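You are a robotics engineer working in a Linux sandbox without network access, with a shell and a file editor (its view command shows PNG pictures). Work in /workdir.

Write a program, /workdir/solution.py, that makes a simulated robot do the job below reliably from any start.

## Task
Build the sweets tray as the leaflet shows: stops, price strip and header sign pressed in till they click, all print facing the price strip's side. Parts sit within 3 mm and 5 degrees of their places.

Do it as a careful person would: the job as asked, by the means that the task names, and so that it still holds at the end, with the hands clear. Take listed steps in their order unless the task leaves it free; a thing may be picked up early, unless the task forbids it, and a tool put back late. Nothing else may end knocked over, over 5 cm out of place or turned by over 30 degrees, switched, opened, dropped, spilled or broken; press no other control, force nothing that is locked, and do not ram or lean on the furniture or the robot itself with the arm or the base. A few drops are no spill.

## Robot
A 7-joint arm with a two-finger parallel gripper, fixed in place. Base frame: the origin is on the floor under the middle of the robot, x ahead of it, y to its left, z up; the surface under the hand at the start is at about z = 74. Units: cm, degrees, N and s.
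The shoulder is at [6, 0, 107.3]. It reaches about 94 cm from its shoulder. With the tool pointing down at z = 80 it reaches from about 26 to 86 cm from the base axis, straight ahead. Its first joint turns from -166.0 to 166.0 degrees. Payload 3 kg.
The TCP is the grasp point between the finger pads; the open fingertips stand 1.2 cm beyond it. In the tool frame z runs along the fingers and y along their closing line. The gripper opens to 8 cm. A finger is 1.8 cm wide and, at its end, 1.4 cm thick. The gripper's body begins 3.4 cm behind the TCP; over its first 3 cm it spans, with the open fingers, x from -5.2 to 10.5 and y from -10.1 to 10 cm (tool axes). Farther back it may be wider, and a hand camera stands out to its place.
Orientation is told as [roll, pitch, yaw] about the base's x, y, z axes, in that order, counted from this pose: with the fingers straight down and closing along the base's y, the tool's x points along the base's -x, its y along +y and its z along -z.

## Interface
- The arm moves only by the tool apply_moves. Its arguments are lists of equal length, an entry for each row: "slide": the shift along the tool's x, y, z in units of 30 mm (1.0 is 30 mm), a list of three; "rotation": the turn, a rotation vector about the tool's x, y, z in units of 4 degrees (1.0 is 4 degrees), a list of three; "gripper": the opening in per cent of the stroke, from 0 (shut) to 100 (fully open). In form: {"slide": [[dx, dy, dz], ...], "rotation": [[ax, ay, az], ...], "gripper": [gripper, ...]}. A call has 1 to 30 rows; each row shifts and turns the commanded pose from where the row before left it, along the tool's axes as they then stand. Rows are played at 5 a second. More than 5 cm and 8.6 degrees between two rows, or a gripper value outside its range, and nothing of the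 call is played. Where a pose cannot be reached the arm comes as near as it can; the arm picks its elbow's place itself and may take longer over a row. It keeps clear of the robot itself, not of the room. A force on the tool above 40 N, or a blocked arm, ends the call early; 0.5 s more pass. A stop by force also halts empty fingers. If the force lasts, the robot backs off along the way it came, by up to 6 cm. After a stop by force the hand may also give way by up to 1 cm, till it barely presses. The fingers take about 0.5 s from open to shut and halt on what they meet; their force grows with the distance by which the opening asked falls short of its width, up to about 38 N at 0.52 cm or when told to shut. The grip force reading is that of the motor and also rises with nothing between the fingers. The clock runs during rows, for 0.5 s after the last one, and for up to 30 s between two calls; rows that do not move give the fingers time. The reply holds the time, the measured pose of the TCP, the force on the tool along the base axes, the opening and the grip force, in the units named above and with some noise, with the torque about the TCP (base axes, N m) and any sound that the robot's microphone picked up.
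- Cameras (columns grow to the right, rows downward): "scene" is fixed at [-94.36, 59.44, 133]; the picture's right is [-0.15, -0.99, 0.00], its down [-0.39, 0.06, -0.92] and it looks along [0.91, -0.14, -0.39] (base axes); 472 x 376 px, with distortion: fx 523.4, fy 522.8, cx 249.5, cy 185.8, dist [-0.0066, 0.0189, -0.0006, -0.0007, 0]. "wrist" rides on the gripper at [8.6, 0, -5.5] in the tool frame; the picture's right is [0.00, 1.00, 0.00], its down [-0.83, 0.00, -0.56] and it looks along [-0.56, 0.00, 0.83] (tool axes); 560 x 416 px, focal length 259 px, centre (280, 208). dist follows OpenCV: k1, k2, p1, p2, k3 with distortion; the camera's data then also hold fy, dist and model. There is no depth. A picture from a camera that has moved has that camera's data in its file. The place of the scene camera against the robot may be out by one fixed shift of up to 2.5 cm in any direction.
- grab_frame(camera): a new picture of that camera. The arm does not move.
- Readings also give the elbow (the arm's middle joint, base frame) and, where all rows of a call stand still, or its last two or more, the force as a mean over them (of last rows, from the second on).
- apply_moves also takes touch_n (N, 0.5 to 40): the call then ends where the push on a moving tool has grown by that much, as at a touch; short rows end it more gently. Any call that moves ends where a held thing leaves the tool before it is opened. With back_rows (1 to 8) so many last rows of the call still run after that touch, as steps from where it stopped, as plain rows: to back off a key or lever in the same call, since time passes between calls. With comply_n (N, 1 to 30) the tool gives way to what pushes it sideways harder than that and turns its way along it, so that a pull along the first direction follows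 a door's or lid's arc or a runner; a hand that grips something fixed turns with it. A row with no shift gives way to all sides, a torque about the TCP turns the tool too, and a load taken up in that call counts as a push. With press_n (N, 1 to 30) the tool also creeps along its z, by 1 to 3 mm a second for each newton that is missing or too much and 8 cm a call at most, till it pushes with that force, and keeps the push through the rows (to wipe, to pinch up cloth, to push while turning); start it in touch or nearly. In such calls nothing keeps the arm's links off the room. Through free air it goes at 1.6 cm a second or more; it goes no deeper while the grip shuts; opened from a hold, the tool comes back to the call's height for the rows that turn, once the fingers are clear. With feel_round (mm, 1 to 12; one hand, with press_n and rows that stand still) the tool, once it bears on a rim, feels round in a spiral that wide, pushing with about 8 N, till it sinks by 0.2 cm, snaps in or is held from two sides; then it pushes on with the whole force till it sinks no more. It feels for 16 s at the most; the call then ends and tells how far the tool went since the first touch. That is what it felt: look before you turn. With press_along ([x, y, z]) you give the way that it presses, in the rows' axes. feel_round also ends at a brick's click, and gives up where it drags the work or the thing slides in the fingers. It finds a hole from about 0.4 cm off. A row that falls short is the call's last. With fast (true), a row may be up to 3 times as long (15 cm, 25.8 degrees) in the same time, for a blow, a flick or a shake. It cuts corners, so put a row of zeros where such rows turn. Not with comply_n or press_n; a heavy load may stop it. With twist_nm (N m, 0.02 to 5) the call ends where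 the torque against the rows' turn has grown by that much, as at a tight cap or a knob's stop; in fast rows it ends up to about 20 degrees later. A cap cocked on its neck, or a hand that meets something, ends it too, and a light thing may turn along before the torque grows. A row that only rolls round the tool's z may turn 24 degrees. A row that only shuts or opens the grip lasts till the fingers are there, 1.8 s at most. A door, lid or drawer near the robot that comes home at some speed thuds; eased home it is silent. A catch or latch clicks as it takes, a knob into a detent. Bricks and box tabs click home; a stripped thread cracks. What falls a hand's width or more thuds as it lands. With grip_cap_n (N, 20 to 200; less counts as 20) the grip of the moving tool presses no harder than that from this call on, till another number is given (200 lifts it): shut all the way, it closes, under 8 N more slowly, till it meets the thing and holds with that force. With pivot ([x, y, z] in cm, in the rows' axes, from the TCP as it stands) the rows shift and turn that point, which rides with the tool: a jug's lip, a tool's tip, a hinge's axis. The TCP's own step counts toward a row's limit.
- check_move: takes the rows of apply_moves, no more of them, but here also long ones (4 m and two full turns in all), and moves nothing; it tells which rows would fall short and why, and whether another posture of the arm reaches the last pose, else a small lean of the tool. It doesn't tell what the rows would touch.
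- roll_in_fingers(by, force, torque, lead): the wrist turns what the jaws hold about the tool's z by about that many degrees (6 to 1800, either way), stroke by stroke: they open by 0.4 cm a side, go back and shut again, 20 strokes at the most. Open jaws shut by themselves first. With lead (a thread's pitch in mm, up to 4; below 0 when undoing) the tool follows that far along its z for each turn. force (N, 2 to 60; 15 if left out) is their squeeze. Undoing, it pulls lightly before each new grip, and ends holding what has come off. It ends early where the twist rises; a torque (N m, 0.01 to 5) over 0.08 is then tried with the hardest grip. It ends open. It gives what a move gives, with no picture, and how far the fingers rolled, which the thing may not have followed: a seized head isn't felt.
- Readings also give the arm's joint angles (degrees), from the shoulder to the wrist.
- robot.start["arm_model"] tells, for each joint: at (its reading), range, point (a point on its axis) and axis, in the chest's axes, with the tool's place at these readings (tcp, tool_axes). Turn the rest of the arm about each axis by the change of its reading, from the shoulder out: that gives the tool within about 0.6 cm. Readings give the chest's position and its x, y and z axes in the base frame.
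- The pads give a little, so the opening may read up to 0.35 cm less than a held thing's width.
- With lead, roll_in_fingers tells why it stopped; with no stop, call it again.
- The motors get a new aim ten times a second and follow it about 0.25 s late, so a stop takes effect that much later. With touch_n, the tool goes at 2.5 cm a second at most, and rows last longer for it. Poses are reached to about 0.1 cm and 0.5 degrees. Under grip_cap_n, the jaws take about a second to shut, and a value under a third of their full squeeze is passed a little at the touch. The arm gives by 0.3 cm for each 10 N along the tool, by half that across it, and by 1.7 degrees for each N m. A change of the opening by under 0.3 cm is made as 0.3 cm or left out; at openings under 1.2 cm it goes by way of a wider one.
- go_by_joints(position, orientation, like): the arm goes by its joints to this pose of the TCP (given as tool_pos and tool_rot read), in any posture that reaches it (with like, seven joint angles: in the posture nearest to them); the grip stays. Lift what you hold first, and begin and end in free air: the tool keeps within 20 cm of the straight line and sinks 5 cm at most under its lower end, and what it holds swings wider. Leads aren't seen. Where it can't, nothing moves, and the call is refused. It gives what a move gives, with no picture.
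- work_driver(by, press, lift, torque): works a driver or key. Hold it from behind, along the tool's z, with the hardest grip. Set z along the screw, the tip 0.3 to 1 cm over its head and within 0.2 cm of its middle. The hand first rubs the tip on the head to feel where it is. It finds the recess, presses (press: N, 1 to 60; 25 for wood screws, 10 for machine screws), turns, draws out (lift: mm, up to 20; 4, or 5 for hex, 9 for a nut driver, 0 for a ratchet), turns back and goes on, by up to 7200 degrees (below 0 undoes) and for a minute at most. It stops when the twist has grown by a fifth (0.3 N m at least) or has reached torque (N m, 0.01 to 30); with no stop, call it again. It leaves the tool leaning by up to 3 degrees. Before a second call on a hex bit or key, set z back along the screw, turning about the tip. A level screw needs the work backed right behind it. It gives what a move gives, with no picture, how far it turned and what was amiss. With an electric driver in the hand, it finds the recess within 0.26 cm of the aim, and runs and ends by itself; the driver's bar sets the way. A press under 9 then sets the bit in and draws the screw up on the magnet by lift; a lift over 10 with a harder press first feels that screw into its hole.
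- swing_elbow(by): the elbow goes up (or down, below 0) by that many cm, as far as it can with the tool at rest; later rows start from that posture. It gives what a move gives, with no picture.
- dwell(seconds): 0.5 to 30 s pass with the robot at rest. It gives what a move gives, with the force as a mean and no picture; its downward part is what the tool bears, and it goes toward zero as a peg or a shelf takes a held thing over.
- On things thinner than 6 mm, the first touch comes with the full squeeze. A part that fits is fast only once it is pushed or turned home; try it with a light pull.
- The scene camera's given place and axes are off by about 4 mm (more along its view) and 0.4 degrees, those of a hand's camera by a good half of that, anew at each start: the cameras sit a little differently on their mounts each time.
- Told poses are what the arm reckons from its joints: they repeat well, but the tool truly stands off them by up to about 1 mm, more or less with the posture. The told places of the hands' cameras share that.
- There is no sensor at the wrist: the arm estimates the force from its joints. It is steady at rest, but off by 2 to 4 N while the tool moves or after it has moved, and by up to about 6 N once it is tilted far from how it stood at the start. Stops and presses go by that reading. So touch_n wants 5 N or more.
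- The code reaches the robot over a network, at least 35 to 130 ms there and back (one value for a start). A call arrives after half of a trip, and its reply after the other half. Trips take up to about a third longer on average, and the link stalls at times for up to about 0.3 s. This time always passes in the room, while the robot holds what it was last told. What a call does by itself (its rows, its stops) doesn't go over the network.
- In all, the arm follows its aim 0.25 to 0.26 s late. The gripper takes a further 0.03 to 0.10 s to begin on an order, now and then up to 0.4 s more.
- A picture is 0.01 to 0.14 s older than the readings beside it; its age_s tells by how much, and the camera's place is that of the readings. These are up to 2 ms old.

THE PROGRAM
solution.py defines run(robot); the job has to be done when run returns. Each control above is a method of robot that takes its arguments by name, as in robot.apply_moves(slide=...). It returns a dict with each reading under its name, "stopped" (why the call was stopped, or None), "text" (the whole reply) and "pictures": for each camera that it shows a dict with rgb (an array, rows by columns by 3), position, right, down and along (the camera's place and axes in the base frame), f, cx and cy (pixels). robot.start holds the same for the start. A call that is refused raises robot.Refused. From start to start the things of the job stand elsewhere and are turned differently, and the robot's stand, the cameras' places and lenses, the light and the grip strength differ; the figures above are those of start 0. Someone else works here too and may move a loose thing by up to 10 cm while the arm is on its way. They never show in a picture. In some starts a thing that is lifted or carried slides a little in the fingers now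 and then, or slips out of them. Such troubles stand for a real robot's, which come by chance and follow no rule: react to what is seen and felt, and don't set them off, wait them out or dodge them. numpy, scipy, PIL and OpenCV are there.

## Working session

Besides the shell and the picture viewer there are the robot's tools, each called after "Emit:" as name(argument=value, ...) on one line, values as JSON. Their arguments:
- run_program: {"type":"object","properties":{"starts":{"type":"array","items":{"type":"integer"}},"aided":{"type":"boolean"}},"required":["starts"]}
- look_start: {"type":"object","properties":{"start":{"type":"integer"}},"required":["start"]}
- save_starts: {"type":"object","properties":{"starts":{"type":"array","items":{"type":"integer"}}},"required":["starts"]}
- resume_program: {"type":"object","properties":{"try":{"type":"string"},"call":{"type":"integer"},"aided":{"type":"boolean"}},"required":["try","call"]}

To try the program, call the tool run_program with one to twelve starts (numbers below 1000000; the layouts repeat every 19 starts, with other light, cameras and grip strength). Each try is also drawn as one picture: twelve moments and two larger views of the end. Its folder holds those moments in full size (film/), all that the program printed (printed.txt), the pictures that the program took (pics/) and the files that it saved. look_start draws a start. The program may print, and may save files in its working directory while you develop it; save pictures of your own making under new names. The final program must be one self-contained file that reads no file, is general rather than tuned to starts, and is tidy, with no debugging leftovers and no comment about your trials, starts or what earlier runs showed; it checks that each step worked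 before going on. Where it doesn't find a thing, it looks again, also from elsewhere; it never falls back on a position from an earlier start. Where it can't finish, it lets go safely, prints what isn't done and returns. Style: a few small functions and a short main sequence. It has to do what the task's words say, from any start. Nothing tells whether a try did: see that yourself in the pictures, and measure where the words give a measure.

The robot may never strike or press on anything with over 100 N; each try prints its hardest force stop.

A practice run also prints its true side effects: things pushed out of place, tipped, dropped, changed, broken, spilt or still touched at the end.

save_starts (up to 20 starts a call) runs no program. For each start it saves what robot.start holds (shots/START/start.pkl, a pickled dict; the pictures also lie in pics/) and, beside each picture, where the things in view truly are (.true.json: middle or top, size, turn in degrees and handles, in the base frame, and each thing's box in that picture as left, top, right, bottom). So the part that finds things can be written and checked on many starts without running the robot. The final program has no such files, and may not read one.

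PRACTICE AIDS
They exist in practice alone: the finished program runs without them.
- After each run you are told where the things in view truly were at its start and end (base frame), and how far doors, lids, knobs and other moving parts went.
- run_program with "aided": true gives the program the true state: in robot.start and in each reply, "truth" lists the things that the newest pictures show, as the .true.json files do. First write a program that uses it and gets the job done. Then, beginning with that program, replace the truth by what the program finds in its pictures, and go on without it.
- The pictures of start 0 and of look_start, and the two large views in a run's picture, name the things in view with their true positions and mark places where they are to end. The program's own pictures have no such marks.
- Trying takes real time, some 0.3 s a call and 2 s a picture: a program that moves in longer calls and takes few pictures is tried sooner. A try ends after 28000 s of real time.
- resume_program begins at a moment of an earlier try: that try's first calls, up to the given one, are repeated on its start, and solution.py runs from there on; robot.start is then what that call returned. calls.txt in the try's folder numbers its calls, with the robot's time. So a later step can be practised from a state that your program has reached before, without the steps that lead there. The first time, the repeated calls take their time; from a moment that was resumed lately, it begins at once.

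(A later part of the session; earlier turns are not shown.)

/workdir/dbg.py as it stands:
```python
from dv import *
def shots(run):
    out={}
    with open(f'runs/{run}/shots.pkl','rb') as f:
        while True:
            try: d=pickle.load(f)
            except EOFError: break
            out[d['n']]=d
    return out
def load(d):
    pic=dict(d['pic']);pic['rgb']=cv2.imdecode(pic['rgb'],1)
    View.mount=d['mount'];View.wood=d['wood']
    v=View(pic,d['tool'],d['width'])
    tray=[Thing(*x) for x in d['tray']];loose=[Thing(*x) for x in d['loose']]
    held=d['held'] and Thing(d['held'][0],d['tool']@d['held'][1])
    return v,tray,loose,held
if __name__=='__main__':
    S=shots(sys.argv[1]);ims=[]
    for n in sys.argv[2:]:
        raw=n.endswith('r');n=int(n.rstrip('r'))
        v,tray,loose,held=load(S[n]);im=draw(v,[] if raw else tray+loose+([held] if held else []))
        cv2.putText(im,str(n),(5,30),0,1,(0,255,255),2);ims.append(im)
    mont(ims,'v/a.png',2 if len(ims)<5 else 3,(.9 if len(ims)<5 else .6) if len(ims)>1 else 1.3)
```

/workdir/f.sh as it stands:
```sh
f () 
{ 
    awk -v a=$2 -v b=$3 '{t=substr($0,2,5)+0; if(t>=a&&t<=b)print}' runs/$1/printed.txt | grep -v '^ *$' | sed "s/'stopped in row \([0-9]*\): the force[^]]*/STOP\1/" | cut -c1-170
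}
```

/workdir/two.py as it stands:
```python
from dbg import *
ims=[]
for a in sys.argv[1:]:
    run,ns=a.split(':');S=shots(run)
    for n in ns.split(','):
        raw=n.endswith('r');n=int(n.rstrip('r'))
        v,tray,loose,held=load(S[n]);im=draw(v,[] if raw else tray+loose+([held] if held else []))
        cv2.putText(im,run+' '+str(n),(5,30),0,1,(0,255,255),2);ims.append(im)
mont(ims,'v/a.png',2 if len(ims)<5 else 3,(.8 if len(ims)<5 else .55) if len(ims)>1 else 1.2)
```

Emit:
run_program(starts=[3,6,26,11,32,33,1,5,10,17,2,8], aided=true)

```text
start 3: the program ran to its end; ended at 910 s after 478 calls; force stops 0; side effects: none; picture: runs/017_start3/film.png
truly, at the start (base frame, cm): display tray base middle [47.2, 47.3, 75.5], turned -45.0 degrees; narrow notched rail middle [36.9, 33.3, 74.8], turned -42.0 degrees; wide notched rail middle [55.1, 26.7, 74.8], turned 44.0 degrees; lane divider middle [25.1, 84.9, 77.1], turned 22.0 degrees; lane divider middle [26.2, 53.8, 77.1], turned -71.0 degrees; lane divider middle [19.7, 60.7, 77.1], turned -70.0 degrees; lane divider middle [12.7, 47.2, 77.1], turned -121.0 degrees; spring pusher middle [77.4, 45.3, 76.9], turned -128.0 degrees; price tag middle [62.0, 3.9, 75.8], turned -129.0 degrees; spring pusher middle [59.6, 21.7, 76.9], turned -51.0 degrees; price tag middle [64.9, 10.1, 75.8], turned 108.0 degrees; spring pusher middle [69.7, 13.4, 76.9], turned 44.0 degrees; price tag middle [25.1, 36.9, 75.8], turned -85.0 degrees; front stop middle [20.0, 78.1, 74.5], turned 4.0 degrees; front stop middle [42.4, 70.5, 74.5], turned 114.0 degrees; front stop middle [32.7, 68.5, 74.5], turned 133.0 degrees
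truly, at the end (base frame, cm): display tray base middle [47.2, 47.3, 75.5], turned -45.0 degrees; narrow notched rail middle [51.4, 51.5, 76.6], turned -45.0 degrees; wide notched rail middle [42.9, 43.0, 76.6], turned -45.0 degrees; lane divider middle [54.9, 40.1, 78.9], turned 135.0 degrees; lane divider middle [40.0, 55.0, 78.9], turned 135.0 degrees; lane divider middle [45.0, 50.1, 78.9], turned 135.0 degrees; lane divider middle [49.9, 45.1, 78.9], turned 135.0 degrees; spring pusher middle [52.4, 42.6, 78.7], turned -45.0 degrees; price tag middle [35.5, 45.5, 78.4], turned -45.0 degrees; spring pusher middle [42.5, 52.5, 78.7], turned -45.0 degrees; price tag middle [40.4, 40.5, 78.4], turned -45.0 degrees; spring pusher middle [47.4, 47.6, 78.7], turned -45.0 degrees; price tag middle [45.4, 35.6, 78.4], turned -45.0 degrees; front stop middle [42.2, 42.3, 78.6], turned -45.0 degrees; front stop middle [47.1, 37.3, 78.6], turned -45.0 degrees; front stop middle [37.2, 47.2, 78.6], turned -45.0 degrees

start 6: the program ran to its end; ended at 1325 s after 682 calls; force stops 0; side effects: none; picture: runs/017_start6/film.png
truly, at the start (base frame, cm): display tray base middle [50.8, 43.7, 75.5], turned -45.0 degrees; narrow notched rail middle [40.1, 33.0, 74.8], turned -48.0 degrees; wide notched rail middle [35.0, 29.8, 74.8], turned -42.0 degrees; lane divider middle [39.5, 62.7, 77.1], turned -74.0 degrees; lane divider middle [20.1, 57.2, 77.1], turned 40.0 degrees; lane divider middle [33.0, 75.8, 77.1], turned -54.0 degrees; spring pusher middle [78.9, 13.9, 76.9], turned -60.0 degrees; price tag middle [62.1, 28.1, 75.8], turned -94.0 degrees; spring pusher middle [66.9, 16.2, 76.9], turned -69.0 degrees; price tag middle [75.3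, -3.0, 75.8], turned -107.0 degrees; spring pusher middle [51.3, 12.1, 76.9], turned -156.0 degrees; price tag middle [68.3, 33.6, 75.8], turned -146.0 degrees; front stop middle [33.7, 52.5, 74.5], turned -39.0 degrees; front stop middle [13.7, 67.5, 74.5], turned -72.0 degrees; front stop middle [27.9, 58.6, 74.5], turned 152.0 degrees; price strip middle [16.2, 50.1, 74.9], turned -54.0 degrees
truly, at the end (base frame, cm): display tray base middle [50.8, 43.7, 75.5], turned -45.0 degrees; narrow notched rail middle [55.0, 47.9, 76.6], turned -45.0 degrees; wide notched rail middle [46.4, 39.4, 76.6], turned -45.0 degrees; lane divider middle [43.6, 51.5, 78.9], turned 135.0 degrees; lane divider middle [48.6, 46.6, 78.9], turned 135.0 degrees; lane divider middle [58.5, 36.6, 78.9], turned -45.0 degrees; lane divider middle [53.6, 41.5, 78.9], turned -45.0 degrees; spring pusher middle [46.1, 49.0, 78.7], turned -45.0 degrees; price tag middle [39.1, 41.9, 78.4], turned -45.0 degrees; spring pusher middle [56.0, 39.0, 78.7], turned -45.0 degrees; price tag middle [44.0, 37.0, 78.4], turned -45.0 degrees; spring pusher middle [51.0, 44.0, 78.7], turned -45.0 degrees; price tag middle [49.0, 32.0, 78.4], turned -45.0 degrees; front stop middle [50.7, 33.8, 78.6], turned -45.0 degrees; front stop middle [45.7, 38.7, 78.6], turned 135.0 degrees; front stop middle [40.8, 43.7, 78.6], turned -45.0 degrees

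start 26: the program ran to its end; ended at 950 s after 486 calls; force stops 1, the hardest at 40 N; side effects: none; picture: runs/017_start26/film.png
truly, at the start (base frame, cm): display tray base middle [54.3, 47.2, 75.5], turned -45.0 degrees; narrow notched rail middle [43.4, 37.1, 74.8], turned -41.0 degrees; wide notched rail middle [51.8, 20.0, 74.8], turned -48.0 degrees; lane divider middle [38.8, 58.7, 77.1], turned -28.0 degrees; lane divider middle [25.6, 57.5, 77.1], turned -131.0 degrees; lane divider middle [32.7, 76.7, 77.1], turned -49.0 degrees; lane divider middle [26.4, 85.3, 77.1], turned 131.0 degrees; spring pusher middle [62.5, 24.6, 76.9], turned -44.0 degrees; price tag middle [75.1, 3.1, 75.8], turned 89.0 degrees; spring pusher middle [68.1, 20.9, 76.9], turned -47.0 degrees; price tag middle [84.3, 8.7, 75.8], turned 87.0 degrees; spring pusher middle [70.9, 14.0, 76.9], turned -50.0 degrees; price tag middle [81.6, 18.6, 75.8], turned 150.0 degrees; front stop middle [27.3, 40.6, 74.5], turned 110.0 degrees; front stop middle [21.7, 50.8, 76.3], turned 137.0 degrees; front stop middle [45.8, 77.1, 74.5], turned 176.0 degrees
truly, at the end (base frame, cm): display tray base middle [54.3, 47.2, 75.5], turned -45.0 degrees; narrow notched rail middle [58.5, 51.5, 76.6], turned 135.0 degrees; wide notched rail middle [50.0, 42.9, 76.6], turned -45.0 degrees; lane divider middle [47.2, 55.1, 78.9], turned -45.0 degrees; lane divider middle [52.2, 50.1, 78.9], turned 135.0 degrees; lane divider middle [57.2, 45.1, 78.9], turned -45.0 degrees; lane divider middle [62.0, 40.1, 78.9], turned 135.0 degrees; spring pusher middle [59.6, 42.7, 78.7], turned -45.0 degrees; price tag middle [42.6, 45.5, 78.4], turned -45.0 degrees;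 spring pusher middle [54.7, 47.6, 78.7], turned -45.0 degrees; price tag middle [47.5, 40.5, 78.4], turned -44.0 degrees; spring pusher middle [49.7, 52.5, 78.7], turned -45.0 degrees; price tag middle [52.5, 35.5, 78.4], turned -45.0 degrees; front stop middle [49.3, 42.2, 78.6], turned -45.0 degrees; front stop middle [44.3, 47.2, 78.6], turned 135.0 degrees; front stop middle [54.2, 37.3, 78.6], turned -45.0 degrees

start 11: the program ran to its end; ended at 1109 s after 551 calls; force stops 1, the hardest at 40 N; side effects: none; picture: runs/017_start11/film.png
truly, at the start (base frame, cm): display tray base middle [54.3, 47.3, 75.5], turned -45.0 degrees; narrow notched rail middle [43.7, 36.6, 74.8], turned -45.0 degrees; wide notched rail middle [44.3, 28.8, 74.8], turned -47.0 degrees; lane divider middle [32.0, 57.1, 77.1], turned -51.0 degrees; lane divider middle [19.5, 60.4, 77.1], turned -14.0 degrees; lane divider middle [30.3, 69.5, 77.1], turned -37.0 degrees; lane divider middle [30.4, 79.3, 77.1], turned 152.0 degrees; spring pusher middle [63.1, 29.5, 76.9], turned -43.0 degrees; price tag middle [64.6, 11.6, 75.8], turned -42.0 degrees; spring pusher middle [74.2, 26.9, 76.9], turned 144.0 degrees; price tag middle [91.6, 23.8, 75.8], turned -103.0 degrees; spring pusher middle [74.5, 16.5, 76.9], turned -48.0 degrees; price tag middle [82.6, 8.7, 75.8], turned 48.0 degrees; front stop middle [46.4, 69.5, 74.5], turned 154.0 degrees; front stop middle [40.9, 75.3, 74.5], turned 95.0 degrees; front stop middle [32.4, 48.5, 74.5], turned -153.0 degrees
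truly, at the end (base frame, cm): display tray base middle [54.3, 47.3, 75.5], turned -45.0 degrees; narrow notched rail middle [58.5, 51.5, 76.6], turned 135.0 degrees; wide notched rail middle [50.0, 42.9, 76.6], turned -45.0 degrees; lane divider middle [57.1, 45.1, 78.9], turned 135.0 degrees; lane divider middle [47.2, 55.1, 78.9], turned 135.0 degrees; lane divider middle [52.1, 50.1, 78.9], turned 135.0 degrees; lane divider middle [62.0, 40.1, 78.9], turned -45.0 degrees; spring pusher middle [49.7, 52.6, 78.7], turned -45.0 degrees; price tag middle [42.6, 45.4, 78.4], turned -45.0 degrees; spring pusher middle [59.6, 42.7, 78.7], turned -45.0 degrees; price tag middle [47.5, 40.5, 78.4], turned -45.0 degrees; spring pusher middle [54.6, 47.6, 78.7], turned -45.0 degrees; price tag middle [52.5, 35.5, 78.4], turned -45.0 degrees; front stop middle [44.3, 47.2, 78.6], turned -45.0 degrees; front stop middle [54.2, 37.3, 78.6], turned -45.0 degrees; front stop middle [49.3, 42.2, 78.6], turned -45.0 degrees

start 32: the program ran to its end; ended at 1079 s after 541 calls; force stops 1, the hardest at 40 N; side effects: none; picture: runs/017_start32/film.png
truly, at the start (base frame, cm): display tray base middle [54.3, 40.2, 75.5], turned -45.0 degrees; narrow notched rail middle [40.4, 54.6, 74.8], turned -142.0 degrees; wide notched rail middle [45.7, 22.8, 74.8], turned -31.0 degrees; lane divider middle [24.9, 48.6, 77.1], turned 128.0 degrees; lane divider middle [35.3, 58.9, 77.1], turned -50.0 degrees; lane divider middle [30.3, 65.7, 77.1], turned -11.0 degrees; lane divider middle [25.5, 77.0, 77.1], turned 145.0 degrees; spring pusher middle [88.6, 30.6, 76.9], turned 124.0 degrees; price tag middle [57.1, 7.1, 75.8], turned -67.0 degrees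; spring pusher middle [74.7, 6.3, 76.9], turned 155.0 degrees; price tag middle [83.4, 13.3, 75.8], turned -178.0 degrees; spring pusher middle [66.9, 19.9, 76.9], turned -130.0 degrees; price tag middle [65.4, 10.4, 75.8], turned 168.0 degrees; front stop middle [12.9, 68.3, 74.5], turned 171.0 degrees; front stop middle [19.5, 60.8, 74.5], turned 61.0 degrees; front stop middle [43.2, 68.2, 74.5], turned -90.0 degrees
truly, at the end (base frame, cm): display tray base middle [54.3, 40.2, 75.5], turned -45.0 degrees; narrow notched rail middle [58.5, 44.4, 76.6], turned 135.0 degrees; wide notched rail middle [50.0, 35.9, 76.6], turned -45.0 degrees; lane divider middle [62.0, 33.0, 78.9], turned 135.0 degrees; lane divider middle [52.2, 43.0, 78.9], turned 135.0 degrees; lane divider middle [57.1, 38.0, 78.9], turned 135.0 degrees; lane divider middle [47.2, 47.9, 78.9], turned -45.0 degrees; spring pusher middle [59.6, 35.5, 78.7], turned -45.0 degrees; price tag middle [42.6, 38.4, 78.4], turned -45.0 degrees; spring pusher middle [49.7, 45.5, 78.7], turned -45.0 degrees; price tag middle [47.6, 33.4, 78.4], turned -45.0 degrees; spring pusher middle [54.6, 40.5, 78.7], turned -45.0 degrees; price tag middle [52.5, 28.5, 78.4], turned -45.0 degrees; front stop middle [54.2, 30.2, 78.6], turned -45.0 degrees; front stop middle [44.3, 40.1, 78.6], turned -45.0 degrees; front stop middle [49.3, 35.2, 78.6], turned -45.0 degrees

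start 33: the program ran to its end; ended at 888 s after 449 calls; force stops 0; side effects: none; picture: runs/017_start33/film.png
truly, at the start (base frame, cm): display tray base middle [47.2, 40.2, 75.5], turned -45.0 degrees; narrow notched rail middle [36.8, 29.5, 74.8], turned -44.0 degrees; wide notched rail middle [32.7, 24.5, 74.8], turned -41.0 degrees; lane divider middle [30.9, 52.7, 77.1], turned 129.0 degrees; lane divider middle [38.1, 63.1, 77.1], turned 42.0 degrees; lane divider middle [26.6, 60.2, 77.1], turned 122.0 degrees; lane divider middle [9.3, 71.9, 77.1], turned -10.0 degrees; spring pusher middle [49.1, 13.6, 76.9], turned -28.0 degrees; price tag middle [62.5, 28.5, 75.8], turned 18.0 degrees; spring pusher middle [62.6, 14.5, 76.9], turned 139.0 degrees; price tag middle [59.9, 2.1, 75.8], turned -17.0 degrees; spring pusher middle [75.5, 5.1, 76.9], turned 27.0 degrees; price tag middle [62.3, -4.8, 75.8], turned -149.0 degrees; front stop middle [28.1, 83.0, 74.5], turned 69.0 degrees; front stop middle [21.8, 68.0, 74.5], turned -10.0 degrees; front stop middle [19.0, 47.0, 74.5], turned 154.0 degrees
truly, at the end (base frame, cm): display tray base middle [47.2, 40.2, 75.5], turned -45.0 degrees; narrow notched rail middle [51.4, 44.4, 76.6], turned 135.0 degrees; wide notched rail middle [42.9, 35.9, 76.6], turned -45.0 degrees; lane divider middle [55.0, 33.2, 78.9], turned -45.0 degrees; lane divider middle [45.1, 43.1, 78.9], turned 135.0 degrees; lane divider middle [50.0, 38.1, 78.9], turned -45.0 degrees; lane divider middle [40.1, 48.0, 78.9], turned 135.0 degrees; spring pusher middle [52.5, 35.6, 78.7], turned -45.0 degrees; price tag middle [35.5, 38.3, 78.4], turned -45.0 degrees; spring pusher middle [47.5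, 40.5, 78.7], turned -45.0 degrees; price tag middle [40.4, 33.4, 78.4], turned -45.0 degrees; spring pusher middle [42.6, 45.5, 78.7], turned -45.0 degrees; price tag middle [45.4, 28.5, 78.4], turned -45.0 degrees; front stop middle [47.1, 30.2, 78.6], turned 135.0 degrees; front stop middle [42.2, 35.2, 78.6], turned -45.0 degrees; front stop middle [37.2, 40.1, 78.6], turned 135.0 degrees

start 1: the program ran to its end; ended at 1058 s after 537 calls; force stops 0; side effects: none; picture: runs/017_start1/film.png
truly, at the start (base frame, cm): display tray base middle [47.2, 47.3, 75.5], turned -45.0 degrees; narrow notched rail middle [36.6, 36.6, 74.8], turned -45.0 degrees; wide notched rail middle [40.5, 24.1, 74.8], turned -47.0 degrees; lane divider middle [40.7, 71.3, 77.1], turned 34.0 degrees; lane divider middle [6.0, 55.8, 77.1], turned 46.0 degrees; lane divider middle [25.8, 73.2, 77.1], turned -50.0 degrees; lane divider middle [7.8, 77.7, 77.1], turned -16.0 degrees; spring pusher middle [56.2, 27.6, 76.9], turned -56.0 degrees; price tag middle [58.8, 6.6, 75.8], turned -150.0 degrees; spring pusher middle [62.8, 19.4, 76.9], turned 103.0 degrees; price tag middle [67.3, 42.8, 75.8], turned -13.0 degrees; spring pusher middle [78.4, 7.2, 76.9], turned 40.0 degrees; price tag middle [78.1, 22.9, 75.8], turned -40.0 degrees; front stop middle [24.0, 55.1, 74.5], turned 70.0 degrees; front stop middle [32.0, 84.1, 74.5], turned 165.0 degrees; front stop middle [35.3, 67.0, 74.5], turned -52.0 degrees
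truly, at the end (base frame, cm): display tray base middle [47.2, 47.3, 75.5], turned -45.0 degrees; narrow notched rail middle [51.4, 51.5, 76.6], turned 135.0 degrees; wide notched rail middle [42.9, 43.0, 76.6], turned -45.0 degrees; lane divider middle [40.0, 55.0, 78.9], turned 135.0 degrees; lane divider middle [54.9, 40.1, 78.9], turned -45.0 degrees; lane divider middle [45.0, 50.1, 78.9], turned -45.0 degrees; lane divider middle [49.9, 45.1, 78.9], turned 135.0 degrees; spring pusher middle [47.4, 47.6, 78.7], turned -45.0 degrees; price tag middle [35.5, 45.5, 78.4], turned -45.0 degrees; spring pusher middle [42.5, 52.5, 78.7], turned -45.0 degrees; price tag middle [40.4, 40.5, 78.4], turned -45.0 degrees; spring pusher middle [52.4, 42.7, 78.7], turned -45.0 degrees; price tag middle [45.4, 35.5, 78.4], turned -45.0 degrees; front stop middle [37.2, 47.2, 78.6], turned -45.0 degrees; front stop middle [47.1, 37.3, 78.6], turned -45.0 degrees; front stop middle [42.2, 42.3, 78.6], turned -45.0 degrees

start 5: the program ran to its end; ended at 886 s after 457 calls; force stops 1, the hardest at 40 N; side effects: none; picture: runs/017_start5/film.png
truly, at the start (base frame, cm): display tray base middle [50.8, 36.6, 75.5], turned -45.0 degrees; narrow notched rail middle [40.5, 26.4, 74.8], turned -41.0 degrees; wide notched rail middle [35.3, 21.3, 74.8], turned -41.0 degrees; lane divider middle [40.6, 52.4, 77.1], turned -63.0 degrees; lane divider middle [35.7, 59.6, 77.1], turned 147.0 degrees; lane divider middle [29.5, 69.5, 77.1], turned 62.0 degrees; lane divider middle [28.8, 42.5, 77.1], turned 106.0 degrees; spring pusher middle [58.9, 17.5, 76.9], turned -46.0 degrees; price tag middle [48.9, 11.7, 75.8], turned -163.0 degrees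; spring pusher middle [64.7, 9.8, 76.9], turned -34.0 degrees; price tag middle [83.7, 5.9, 75.8], turned 150.0 degrees; spring pusher middle [71.9, -0.3, 76.9], turned -170.0 degrees; price tag middle [85.9, 27.3, 75.8], turned 129.0 degrees; front stop middle [19.9, 67.8, 74.5], turned 13.0 degrees; front stop middle [22.6, 54.3, 74.5], turned 45.0 degrees; front stop middle [8.3, 60.8, 74.5], turned 153.0 degrees
truly, at the end (base frame, cm): display tray base middle [50.8, 36.6, 75.5], turned -45.0 degrees; narrow notched rail middle [55.0, 40.8, 76.6], turned 135.0 degrees; wide notched rail middle [46.4, 32.3, 76.6], turned -45.0 degrees; lane divider middle [58.5, 29.5, 78.9], turned 135.0 degrees; lane divider middle [48.6, 39.5, 78.9], turned -45.0 degrees; lane divider middle [43.7, 44.4, 78.9], turned -45.0 degrees; lane divider middle [53.5, 34.5, 78.9], turned -45.0 degrees; spring pusher middle [56.0, 32.0, 78.7], turned -45.0 degrees; price tag middle [39.1, 34.8, 78.4], turned -45.0 degrees; spring pusher middle [51.1, 36.9, 78.7], turned -45.0 degrees; price tag middle [44.0, 29.9, 78.4], turned -45.0 degrees; spring pusher middle [46.1, 41.9, 78.7], turned -45.0 degrees; price tag middle [48.9, 24.9, 78.4], turned -45.0 degrees; front stop middle [50.6, 26.7, 78.6], turned -45.0 degrees; front stop middle [40.8, 36.6, 78.6], turned -45.0 degrees; front stop middle [45.7, 31.6, 78.6], turned -45.0 degrees

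start 10: the program ran to its end; ended at 1012 s after 528 calls; force stops 1, the hardest at 40 N; side effects: none; picture: runs/017_start10/film.png
truly, at the start (base frame, cm): display tray base middle [43.7, 43.7, 75.5], turned -45.0 degrees; narrow notched rail middle [34.8, 29.1, 74.8], turned -44.0 degrees; wide notched rail middle [27.1, 29.7, 74.8], turned -45.0 degrees; lane divider middle [0.9, 76.0, 77.1], turned 105.0 degrees; lane divider middle [22.3, 81.3, 77.1], turned -174.0 degrees; lane divider middle [33.3, 78.8, 77.1], turned -46.0 degrees; lane divider middle [15.0, 54.9, 77.1], turned 16.0 degrees; spring pusher middle [53.6, 27.0, 76.9], turned -32.0 degrees; price tag middle [72.6, 16.7, 75.8], turned -36.0 degrees; spring pusher middle [57.5, 18.4, 76.9], turned 140.0 degrees; price tag middle [60.4, 2.0, 75.8], turned -125.0 degrees; spring pusher middle [67.7, 9.0, 76.9], turned -132.0 degrees; price tag middle [42.8, 13.6, 75.8], turned 125.0 degrees; front stop middle [11.6, 68.0, 74.5], turned 121.0 degrees; front stop middle [36.0, 68.4, 74.5], turned -148.0 degrees; front stop middle [28.3, 62.5, 74.5], turned 3.0 degrees
truly, at the end (base frame, cm): display tray base middle [43.7, 43.7, 75.5], turned -45.0 degrees; narrow notched rail middle [47.9, 48.0, 76.6], turned -45.0 degrees; wide notched rail middle [39.4, 39.4, 76.6], turned -45.0 degrees; lane divider middle [36.6, 51.5, 78.9], turned 135.0 degrees; lane divider middle [46.5, 41.6, 78.9], turned -45.0 degrees; lane divider middle [51.5, 36.7, 78.9], turned 135.0 degrees; lane divider middle [41.5, 46.5, 78.9], turned 136.0 degrees; spring pusher middle [44.0, 44.0, 78.7], turned -45.0 degrees; price tag middle [32.0, 41.9, 78.4], turned -45.0 degrees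; spring pusher middle [48.9, 39.1, 78.7], turned -44.0 degrees; price tag middle [36.9, 36.9, 78.4], turned -45.0 degrees; spring pusher middle [39.1, 49.0, 78.7], turned -45.0 degrees; price tag middle [41.9, 31.9, 78.4], turned -45.0 degrees; front stop middle [33.8, 43.6, 78.6], turned 135.0 degrees; front stop middle [43.7, 33.7, 78.6], turned -45.0 degrees; front stop middle [38.7, 38.7, 78.6], turned -45.0 degrees

start 17: the program ran to its end; ended at 429 s after 222 calls; force stops 0; side effects: none; picture: runs/017_start17/film.png
truly, at the start (base frame, cm): display tray base middle [50.8, 43.7, 75.5], turned -45.0 degrees; narrow notched rail middle [40.2, 33.1, 74.8], turned -45.0 degrees; wide notched rail middle [43.4, 21.6, 74.8], turned -39.0 degrees; lane divider middle [37.8, 75.7, 77.1], turned 47.0 degrees; lane divider middle [25.7, 56.5, 77.1], turned -44.0 degrees; lane divider middle [25.3, 62.7, 77.1], turned -44.0 degrees; lane divider middle [26.4, 71.7, 77.1], turned -54.0 degrees; spring pusher middle [63.6, 25.9, 76.9], turned -48.0 degrees; price tag middle [77.3, 0.6, 75.8], turned -156.0 degrees; spring pusher middle [65.0, 18.4, 76.9], turned -45.0 degrees; price tag middle [69.1, 5.1, 75.8], turned -56.0 degrees; spring pusher middle [81.5, 13.5, 76.9], turned -120.0 degrees; price tag middle [56.0, 10.0, 75.8], turned -95.0 degrees; front stop middle [10.6, 50.7, 74.5], turned 102.0 degrees; front stop middle [15.1, 63.8, 74.5], turned 137.0 degrees; front stop middle [17.6, 79.6, 74.5], turned -58.0 degrees
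truly, at the end (base frame, cm): display tray base middle [50.8, 43.7, 75.5], turned -45.0 degrees; narrow notched rail middle [54.9, 47.9, 76.6], turned -45.0 degrees; wide notched rail middle [46.4, 39.4, 76.6], turned -45.0 degrees; lane divider middle [38.1, 75.9, 77.1], turned 51.0 degrees; lane divider middle [53.5, 41.6, 78.9], turned 135.0 degrees; lane divider middle [48.5, 46.5, 78.9], turned 135.0 degrees; lane divider middle [43.5, 51.5, 78.9], turned 135.0 degrees; spring pusher middle [46.0, 48.9, 78.7], turned -45.0 degrees; price tag middle [77.3, 0.6, 75.8], turned -156.0 degrees; spring pusher middle [51.0, 44.1, 78.7], turned -45.0 degrees; price tag middle [69.1, 5.1, 75.8], turned -56.0 degrees; spring pusher middle [56.0, 39.2, 78.7], turned -45.0 degrees; price tag middle [56.0, 10.0, 75.8], turned -95.0 degrees; front stop middle [10.6, 50.7, 74.5], turned 102.0 degrees; front stop middle [15.1, 63.8, 74.5], turned 137.0 degrees; front stop middle [17.6, 79.6, 74.5], turned -58.0 degrees

start 2: the program ran to its end; ended at 1132 s after 587 calls; force stops 1, the hardest at 40 N; side effects: none; picture: runs/017_start2/film.png
truly, at the start (base frame, cm): display tray base middle [50.8, 36.6, 75.5], turned -45.0 degrees; narrow notched rail middle [39.4, 24.9, 74.8], turned -45.0 degrees; wide notched rail middle [35.2, 20.8, 74.8], turned -46.0 degrees; lane divider middle [31.6, 69.5, 77.1], turned -20.0 degrees; lane divider middle [39.3, 54.0, 77.1], turned -30.0 degrees; lane divider middle [24.2, 51.4, 77.1], turned 118.0 degrees; lane divider middle [20.2, 60.6, 77.1], turned 167.0 degrees; spring pusher middle [56.5, 14.7, 76.9], turned -29.0 degrees; price tag middle [59.1, 2.9, 75.8], turned 58.0 degrees; spring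 pusher middle [67.6, 14.5, 76.9], turned -49.0 degrees; price tag middle [65.8, 2.5, 75.8], turned -146.0 degrees; spring pusher middle [76.3, 8.7, 76.9], turned -66.0 degrees; price tag middle [47.9, 8.5, 75.8], turned -178.0 degrees; front stop middle [33.3, 45.1, 74.5], turned 48.0 degrees; front stop middle [26.8, 38.7, 74.5], turned 57.0 degrees; front stop middle [13.9, 42.6, 74.5], turned 147.0 degrees
truly, at the end (base frame, cm): display tray base middle [50.8, 36.7, 75.5], turned -45.0 degrees; narrow notched rail middle [54.9, 40.9, 76.6], turned 135.0 degrees; wide notched rail middle [46.4, 32.3, 76.6], turned -45.0 degrees; lane divider middle [43.7, 44.5, 78.9], turned 135.0 degrees; lane divider middle [58.5, 29.6, 78.9], turned -45.0 degrees; lane divider middle [48.6, 39.5, 78.9], turned -45.0 degrees; lane divider middle [53.5, 34.5, 78.9], turned -45.0 degrees; spring pusher middle [51.0, 36.9, 78.7], turned -45.0 degrees; price tag middle [39.1, 34.8, 78.4], turned -45.0 degrees; spring pusher middle [56.0, 32.0, 78.7], turned -45.0 degrees; price tag middle [44.0, 29.9, 78.4], turned -45.0 degrees; spring pusher middle [46.1, 41.9, 78.7], turned -45.0 degrees; price tag middle [48.9, 24.9, 78.4], turned -45.0 degrees; front stop middle [40.8, 36.6, 78.6], turned -45.0 degrees; front stop middle [45.7, 31.6, 78.6], turned -45.0 degrees; front stop middle [50.6, 26.7, 78.6], turned -45.0 degrees

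start 8: the program ran to its end; ended at 860 s after 445 calls; force stops 0; side effects: none; picture: runs/017_start8/film.png
truly, at the start (base frame, cm): display tray base middle [47.2, 40.2, 75.5], turned -45.0 degrees; narrow notched rail middle [35.4, 29.2, 74.8], turned -47.0 degrees; wide notched rail middle [30.5, 26.1, 74.8], turned -47.0 degrees; lane divider middle [26.8, 50.1, 77.1], turned -76.0 degrees; lane divider middle [6.6, 47.2, 77.1], turned 56.0 degrees; lane divider middle [15.3, 78.4, 77.1], turned 54.0 degrees; lane divider middle [15.3, 62.5, 77.1], turned 47.0 degrees; spring pusher middle [84.5, 4.9, 76.9], turned 39.0 degrees; price tag middle [58.6, 10.6, 75.8], turned -174.0 degrees; spring pusher middle [68.3, 24.3, 76.9], turned 81.0 degrees; price tag middle [65.2, 13.5, 75.8], turned 163.0 degrees; spring pusher middle [73.9, -4.4, 76.9], turned 107.0 degrees; price tag middle [73.1, 7.5, 75.8], turned 54.0 degrees; front stop middle [10.8, 57.7, 74.5], turned -83.0 degrees; front stop middle [31.4, 72.8, 74.5], turned 59.0 degrees; front stop middle [15.0, 37.4, 74.5], turned 10.0 degrees
truly, at the end (base frame, cm): display tray base middle [47.2, 40.2, 75.5], turned -45.0 degrees; narrow notched rail middle [51.4, 44.4, 76.6], turned -45.0 degrees; wide notched rail middle [43.0, 35.8, 76.6], turned -45.0 degrees; lane divider middle [50.1, 38.1, 78.9], turned 135.0 degrees; lane divider middle [55.0, 33.1, 78.9], turned -45.0 degrees; lane divider middle [45.1, 43.0, 78.9], turned -45.0 degrees; lane divider middle [40.1, 47.9, 78.9], turned 135.0 degrees; spring pusher middle [42.6, 45.5, 78.7], turned -45.0 degrees; price tag middle [35.5, 38.4, 78.4], turned -45.0 degrees; spring pusher middle [52.5, 35.6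, 78.7], turned -45.0 degrees; price tag middle [40.5, 33.4, 78.4], turned -45.0 degrees; spring pusher middle [47.6, 40.5, 78.7], turned -45.0 degrees; price tag middle [45.4, 28.5, 78.4], turned -45.0 degrees; front stop middle [42.3, 35.1, 78.6], turned 135.0 degrees; front stop middle [37.3, 40.1, 78.6], turned -45.0 degrees; front stop middle [47.2, 30.2, 78.6], turned -45.0 degrees
```

```bash
cd /workdir; for s in 3 6 26 11 32 33 1 5 10 17 2 8; do echo == $s; grep -hE "TROUBLE|LOST|SLID|Stopped|built|real time|no click|feel round|DRAG|40 N\\b.*passed|passed its limit" runs/017_start$s/printed.txt | grep -v "LOST .* tag" | sed -e "s/'stops so far[^']*',* *//" -e "s/(the readings.*//" | cut -c1-170; done
```

```text
== 3
The tray is built.
[  910 p134] real time 1023 cpu 93
== 6
[  161 p29]   in hand [-0.02  0.06  0.4  -0.02 -0.31 -0.06] [2.19 0.65 0.42] ('SLID', array([3.34, 0.9 , 0.87])) w 0.54 err [-0.1 -0.1  0. ] tilt 0/0
[  255 p45]   in hand [ 0.02 -0.01 -0.15 -0.23 -2.5  -0.03] [2.15 0.66 0.49] ('SLID', array([2.56, 0.71, 0.83])) w 0.25 err [0.  0.1 0.2] tilt 2/1
[  291 p50]   in hand [-0.03 -0.02  0.12 -0.02 -0.4  -0.06] [2.67 0.7  0.74] ('SLID', array([2.7 , 0.71, 0.67])) w 0.25 err [-0.1 -0.1 -0.2] tilt 0/0
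[  313 p53] TROUBLE the arm was stopped on its way ['stopped in row 4: the held thing left the tool; the commanded pose is now the measured one']
[  313 p53] LOST divider
[  333 p57] LOST divider
[  516 p82] TROUBLE the arm was stopped on its way ['stopped in row 20: the held thing left the tool; the commanded pose is now the measured one']
[  516 p82] LOST stop
[  538 p86] LOST stop
[  613 p96] TROUBLE the arm was stopped on its way ['stopped in row 28: the held thing left the tool; the commanded pose is now the measured one']
[  613 p96] LOST stop
[  634 p100] LOST stop
[  662 p105] LOST stop
[  662 p105] TROUBLE the stop is not where it was []
[  681 p109] LOST stop
[  801 p126] DRAG stop [ 33.7  52.4  74.5 -39.6   0.    1.   -0.1] [ 62.23  60.96  76.52  -0.     0.   -90.04] [-4.33  2.5   0.  ]
[  828 p127] LOST stop
[ 1091 p162] TROUBLE the arm was stopped on its way ['stopped in row 24: the held thing left the tool; the commanded pose is now the measured one']
The tray is built.
[ 1324 p200] real time 1367 cpu 134
== 26
[  148 p27] LOST pusher
[  189 p35] LOST pusher
[  526 p87] DRAG stop [ 45.8  77.1  74.5 176.2   0.    1.   -0.1] [62.47 87.61 76.4  32.    0.12 90.21] [-4.33 -2.5   0.  ]
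[  557 p88] LOST stop
[  730 p111]   press 33 -0.12 [-2.4, 1.0, -2.1] ['heard: snap', 'stopped in row 11: the force on the tool passed its limit at 40 N 
[  844 p125]   feel round [-0.3, 0.6, 0.9] ['stopped in row 4: it sank and bears again, or is held from two sides; the commanded pose is now the measured one']
[  880 p130] LOST header
The tray is built.
[  950 p143] real time 1024 cpu 87
== 11
[  269 p45]   in hand [-0.19  0.01  0.31 -0.12  9.44  0.1 ] [2.   0.76 0.37] ('SLID', array([2.86, 0.74, 0.78])) w 0.24 err [ 0.1  0.1 -0.3] tilt 10/0
[  291 p45]   feel round [0.8, -2.1, 7.9] []
[  293 p46]   in hand [  0.16   0.01  -0.35  -0.12 -12.09   0.01] [2.32 0.72 0.55] ('SLID', array([2.78, 0.75, 0.94])) w 0.24 err [0.  0.  0.1] tilt 12/13
[  306 p46]   feel round [-0.9, -1.4, 0.7] ['stopped in row 4: it sank and bears again, or is held from two sides; the commanded pose is now the measured one']
[  685 p95]   in hand [-0.19  0.03  0.23 -0.21 12.65  0.09] [2.74 0.78 0.48] ('SLID', array([3.4 , 0.9 , 0.93])) w 4.88 err [0. 0. 0.] tilt 13/12
[  692 p96] LOST stop
[  692 p96] TROUBLE the stop is not where it was []
[  714 p100] LOST stop
[  826 p115]   press 33 -0.12 [-0.6, -1.4, 1.8] ['heard: snap', 'stopped in row 10: the force on the tool passed its limit at 40 N 
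[  922 p127] TROUBLE the arm was stopped on its way ['stopped in row 5: the held thing left the tool; the commanded pose is now the measured one']
[  922 p127] LOST header
[  942 p131] LOST header
The tray is built.
[ 1109 p157] real time 1235 cpu 107
== 32
[   95 p17] TROUBLE the hand met something on its way to the wide rail ["stopped in row 17: the force on the tool changed by as much as was asked; the commanded pose now 
[  108 p18] LOST wide rail
[  108 p18] TROUBLE the wide rail is not where it was []
[  130 p22] LOST wide rail
[  326 p51] LOST pusher
[  326 p51] TROUBLE the pusher is not where it was []
[  347 p55] LOST pusher
[  452 p71]   in hand [ 0.1  -0.02 -0.2   0.01 -3.76 -0.09] [2.09 0.95 0.54] ('SLID', array([2.11, 0.97, 0.7 ])) w 0.26 err [0.  0.1 0.2] tilt 4/0
[  500 p77]   in hand [ 0.28 -0.03 -0.46  0.14 -6.38  0.19] [2.25 0.82 0.54] ('SLID', array([2.3 , 0.75, 0.69])) w 0.26 err [0.1 0.1 0.5] tilt 6/0
[  522 p77]   feel round [-9.1, 0.1, 8.2] []
[  527 p78] LOST divider
[  571 p85]   in hand [-0.12 -0.02 -0.08  0.03 -0.22  0.  ] [1.99 0.93 0.51] ('SLID', array([2.15, 0.93, 0.73])) w 0.26 err [0.  0.  0.1] tilt 0/0
[  922 p129]   press 33 -0.13 [0.7, 1.5, 0.0] ['heard: snap', 'stopped in row 10: the force on the tool passed its limit at 40 N 
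[ 1049 p147]   in hand [-0.05 -0.1   0.17  0.19 -0.42  0.06] [3.21 0.9  0.66] ('SLID', array([3.37, 0.91, 0.88])) w 0.38 
The tray is built.
[ 1079 p153] real time 1225 cpu 109
== 33
[  541 p83] DRAG stop [28.2 82.9 74.5 69.7 -0.   1.  -0.1] [74.55 86.67 76.33 32.    0.25 90.44] [ 2.5  -4.33  0.  ]
[  568 p84] LOST stop
[  586 p88] DRAG stop [  30.4   79.2   74.5 -111.2    0.    -1.    -0.1] [ 72.48  83.91  76.12  16.     0.11 -89.61] [-2.5  -4.33  0.  ]
[  612 p89] LOST stop
[  831 p121]   in hand [ 0.04  0.01  0.39  0.01 -0.47 -0.03] [2.36 0.77 0.34] ('SLID', array([2.9 , 0.81, 0.69])) w 4.52 err [0. 0. 0.] tilt 1/0
The tray is built.
[  888 p132] real time 997 cpu 81
== 1
[  368 p67]   in hand [ 0.12 -0.01  1.09  0.14  1.41 -0.09] [2.6  0.83 0.63] ('SLID', array([2.63, 0.82, 0.6 ])) w 0.25 err [ 0.1  0.1 -1.1] tilt 1/0
The tray is built.
[ 1057 p156] real time 1147 cpu 104
== 5
[  304 p49]   in hand [-0.   -0.03 -0.1  -0.05 -2.12 -0.09] [2.13 0.9  0.58] ('SLID', array([2.77, 0.93, 0.83])) w 0.26 err [-0.1  0.   0.1] tilt 2/0
[  695 p98]   press 33 -0.11 [0.0, 1.8, -1.6] ['heard: snap', 'stopped in row 9: the force on the tool passed its limit at 40 N 
The tray is built.
[  886 p126] real time 985 cpu 83
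== 10
[  128 p23] LOST wide rail
[  128 p23] TROUBLE the wide rail is not where it was []
[  152 p27] LOST wide rail
[  602 p93] DRAG stop [  36.1   68.5   74.5 -148.2    0.     1.    -0.1] [66.73 75.99 76.12 16.   -0.13 89.55] [-4.33 -2.5   0.  ]
[  622 p94]   dragged [-1.25 -0.7   0.11] [-1.1, -0.3, 0.1] ['stopped in row 18: the force on the tool passed its limit at 40 N 
[  630 p94] LOST stop
[  849 p124] TROUBLE the arm was stopped on its way ['stopped in row 9: the held thing left the tool; the commanded pose is now the measured one']
The tray is built.
[ 1012 p151] real time 1077 cpu 98
== 17
[  182 p32] LOST pusher
[  182 p32] TROUBLE the pusher is not where it was []
[  202 p36] LOST pusher
[  429 p69] TROUBLE no way to bring the divider to its seat []
[  429 p69] TROUBLE no way to bring the divider to its seat []
[  429 p69] TROUBLE no way to bring the divider to its seat []
[  429 p69] TROUBLE no way to bring the divider to its seat []
[  429 p69] TROUBLE no way to bring the divider to its seat []
[  429 p69] TROUBLE no way to bring the divider to its seat []
[  429 p69] TROUBLE no way to bring the divider to its seat []
[  429 p69] TROUBLE no way to bring the divider to its seat []
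[  429 p69] TROUBLE no way to bring the divider to its seat []
Stopped: no way to bring the divider to its seat. Not set in: ['divider', 'stop', 'stop', 'stop', 'strip', 'yellow tag', 'green tag', 'blue tag', 'header']. Not clicked: 
[  429 p69] real time 529 cpu 63
== 2
[  190 p34]   in hand [ 0.01  0.01  1.09 -0.13  0.19  0.03] [1.97 0.45 0.49] ('SLID', array([3.33, 0.89, 0.87])) w 0.53 err [-0.1  0.   0. ] tilt 0/0
[  249 p44]   in hand [-0.02 -0.01  2.31 -0.57  2.83 -0.15] [1.76 0.84 0.21] ('SLID', array([2.65, 0.96, 0.71])) w 0.19 err [0.  0.  0.4] tilt 3/1
[  249 p44] LOST divider
[  261 p46] LOST divider
[  641 p97]   in hand [-0.33 -0.    0.63 -0.03 28.17  0.02] [1.31 0.31 0.17] ('SLID', array([1.42, 0.65, 0.25])) w 0.0 err [-3.   0.   4.5] tilt 28/97
[  646 p98] LOST stop
[  646 p98] TROUBLE the stop is not where it was []
[  667 p102] LOST stop
[  739 p112] TROUBLE the arm was stopped on its way ['stopped in row 13: the held thing left the tool; the commanded pose is now the measured one']
[  739 p112] LOST stop
[  759 p116] LOST stop
[  975 p144]   press 33 -0.09 [0.4, -0.4, 0.1] ['heard: snap', 'stopped in row 9: the force on the tool passed its limit at 40 N 
The tray is built.
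[ 1132 p168] real time 1199 cpu 132
== 8
[  803 p116]   in hand [-0.01  0.03  0.12 -0.11  0.13  0.01] [3.06 0.92 0.57] ('SLID', array([3.18, 0.95, 0.77])) w 4.54 err [-0.1 -0.1 -0.1] tilt 0/0
The tray is built.
[  860 p126] real time 963 cpu 85
```

```bash
cd /workdir && . ./f.sh; f 017_start17 365 429 | head -40; python two.py 017_start17:63,64,65,69
```

```text
[  370 p61]   gripped 0.23 0.3 36.1 [0.3, -0.3, 0.3] [-0.01  0.02 -0.06 -0.11  0.4   0.25]
[  372 p61] travel [ 48.  63.  85.   0.   0. 177.] top 15.3 end 4.0
[  381 p62]   in hand [-0.05 -0.03 -0.05 -0.12 -0.42 -0.11] [3.51 0.84 0.86]  w 0.23 err [-0.1  0.   0.1] tilt 0/0
[  384 p63]   in hand [-0.01 -0.02 -0.04 -0.03 -0.28 -0.05] [2.89 0.76 0.64]  w 0.23 err [0.  0.1 0. ] tilt 0/0
[  386 p63]   aimed [-0.    0.06  0.03  0.38 -0.16  0.22]
[  389 p63]   inserted left 0.08 False [ 0.02  0.07  0.08  0.08 -0.16  0.12] [1.6, -1.9, 5.5] []
[  393 p64]   check divider [ 0.01 -0.01  0.02 -0.   -0.    0.17] [2.64 0.82 0.83] [2.61 0.79 0.83]
[  393 p64] MOVE divider [ 25.5  56.5  77.1 135.8  -0.    0.    1. ] cost 3.6 grip [0.  0.  5.3] 0.3 lean 0 skew (0, 0) ('divider', 3.5, 0.4, 0)
[  393 p64] travel [ 71.  60.  86.  -0.  -0. -25.] top 13.4 end 0.0
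[  407 p66]   gripped 0.23 0.3 36.0 [1.1, 0.3, 0.5] [-0.02  0.09 -0.05 -0.01 -0.1  -0.26]
[  409 p66] travel [ 41.  63.  85.  -0.   0. 184.] top 14.9 end 4.0
[  417 p67]   in hand [-0.06 -0.01 -0.06 -0.2  -0.53 -0.04] [3.26 0.82 0.74]  w 0.23 err [0. 0. 0.] tilt 1/0
[  421 p68]   in hand [-0.04 -0.03 -0.03 -0.09 -0.21 -0.11] [2.97 0.8  0.64]  w 0.23 err [0.  0.1 0. ] tilt 0/1
[  421 p68]   aimed [-0.13  0.11 -0.09  0.34  0.18 -0.04]
[  425 p68]   inserted left 0.07 False [-0.02  0.03  0.07 -0.06  0.19 -0.04] [0.6, -1.5, 6.5] []
[  429 p69]   check divider [-0.01  0.    0.02 -0.    0.01 -0.12] [2.55 0.84 0.73] [2.54 0.82 0.73]
[  429 p69] TROUBLE no way to bring the divider to its seat []
[  429 p69] TROUBLE no way to bring the divider to its seat []
[  429 p69] TROUBLE no way to bring the divider to its seat []
[  429 p69] TROUBLE no way to bring the divider to its seat []
[  429 p69] TROUBLE no way to bring the divider to its seat []
[  429 p69] TROUBLE no way to bring the divider to its seat []
[  429 p69] TROUBLE no way to bring the divider to its seat []
[  429 p69] TROUBLE no way to bring the divider to its seat []
[  429 p69] TROUBLE no way to bring the divider to its seat []
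[  429 p69] real time 529 cpu 63
```

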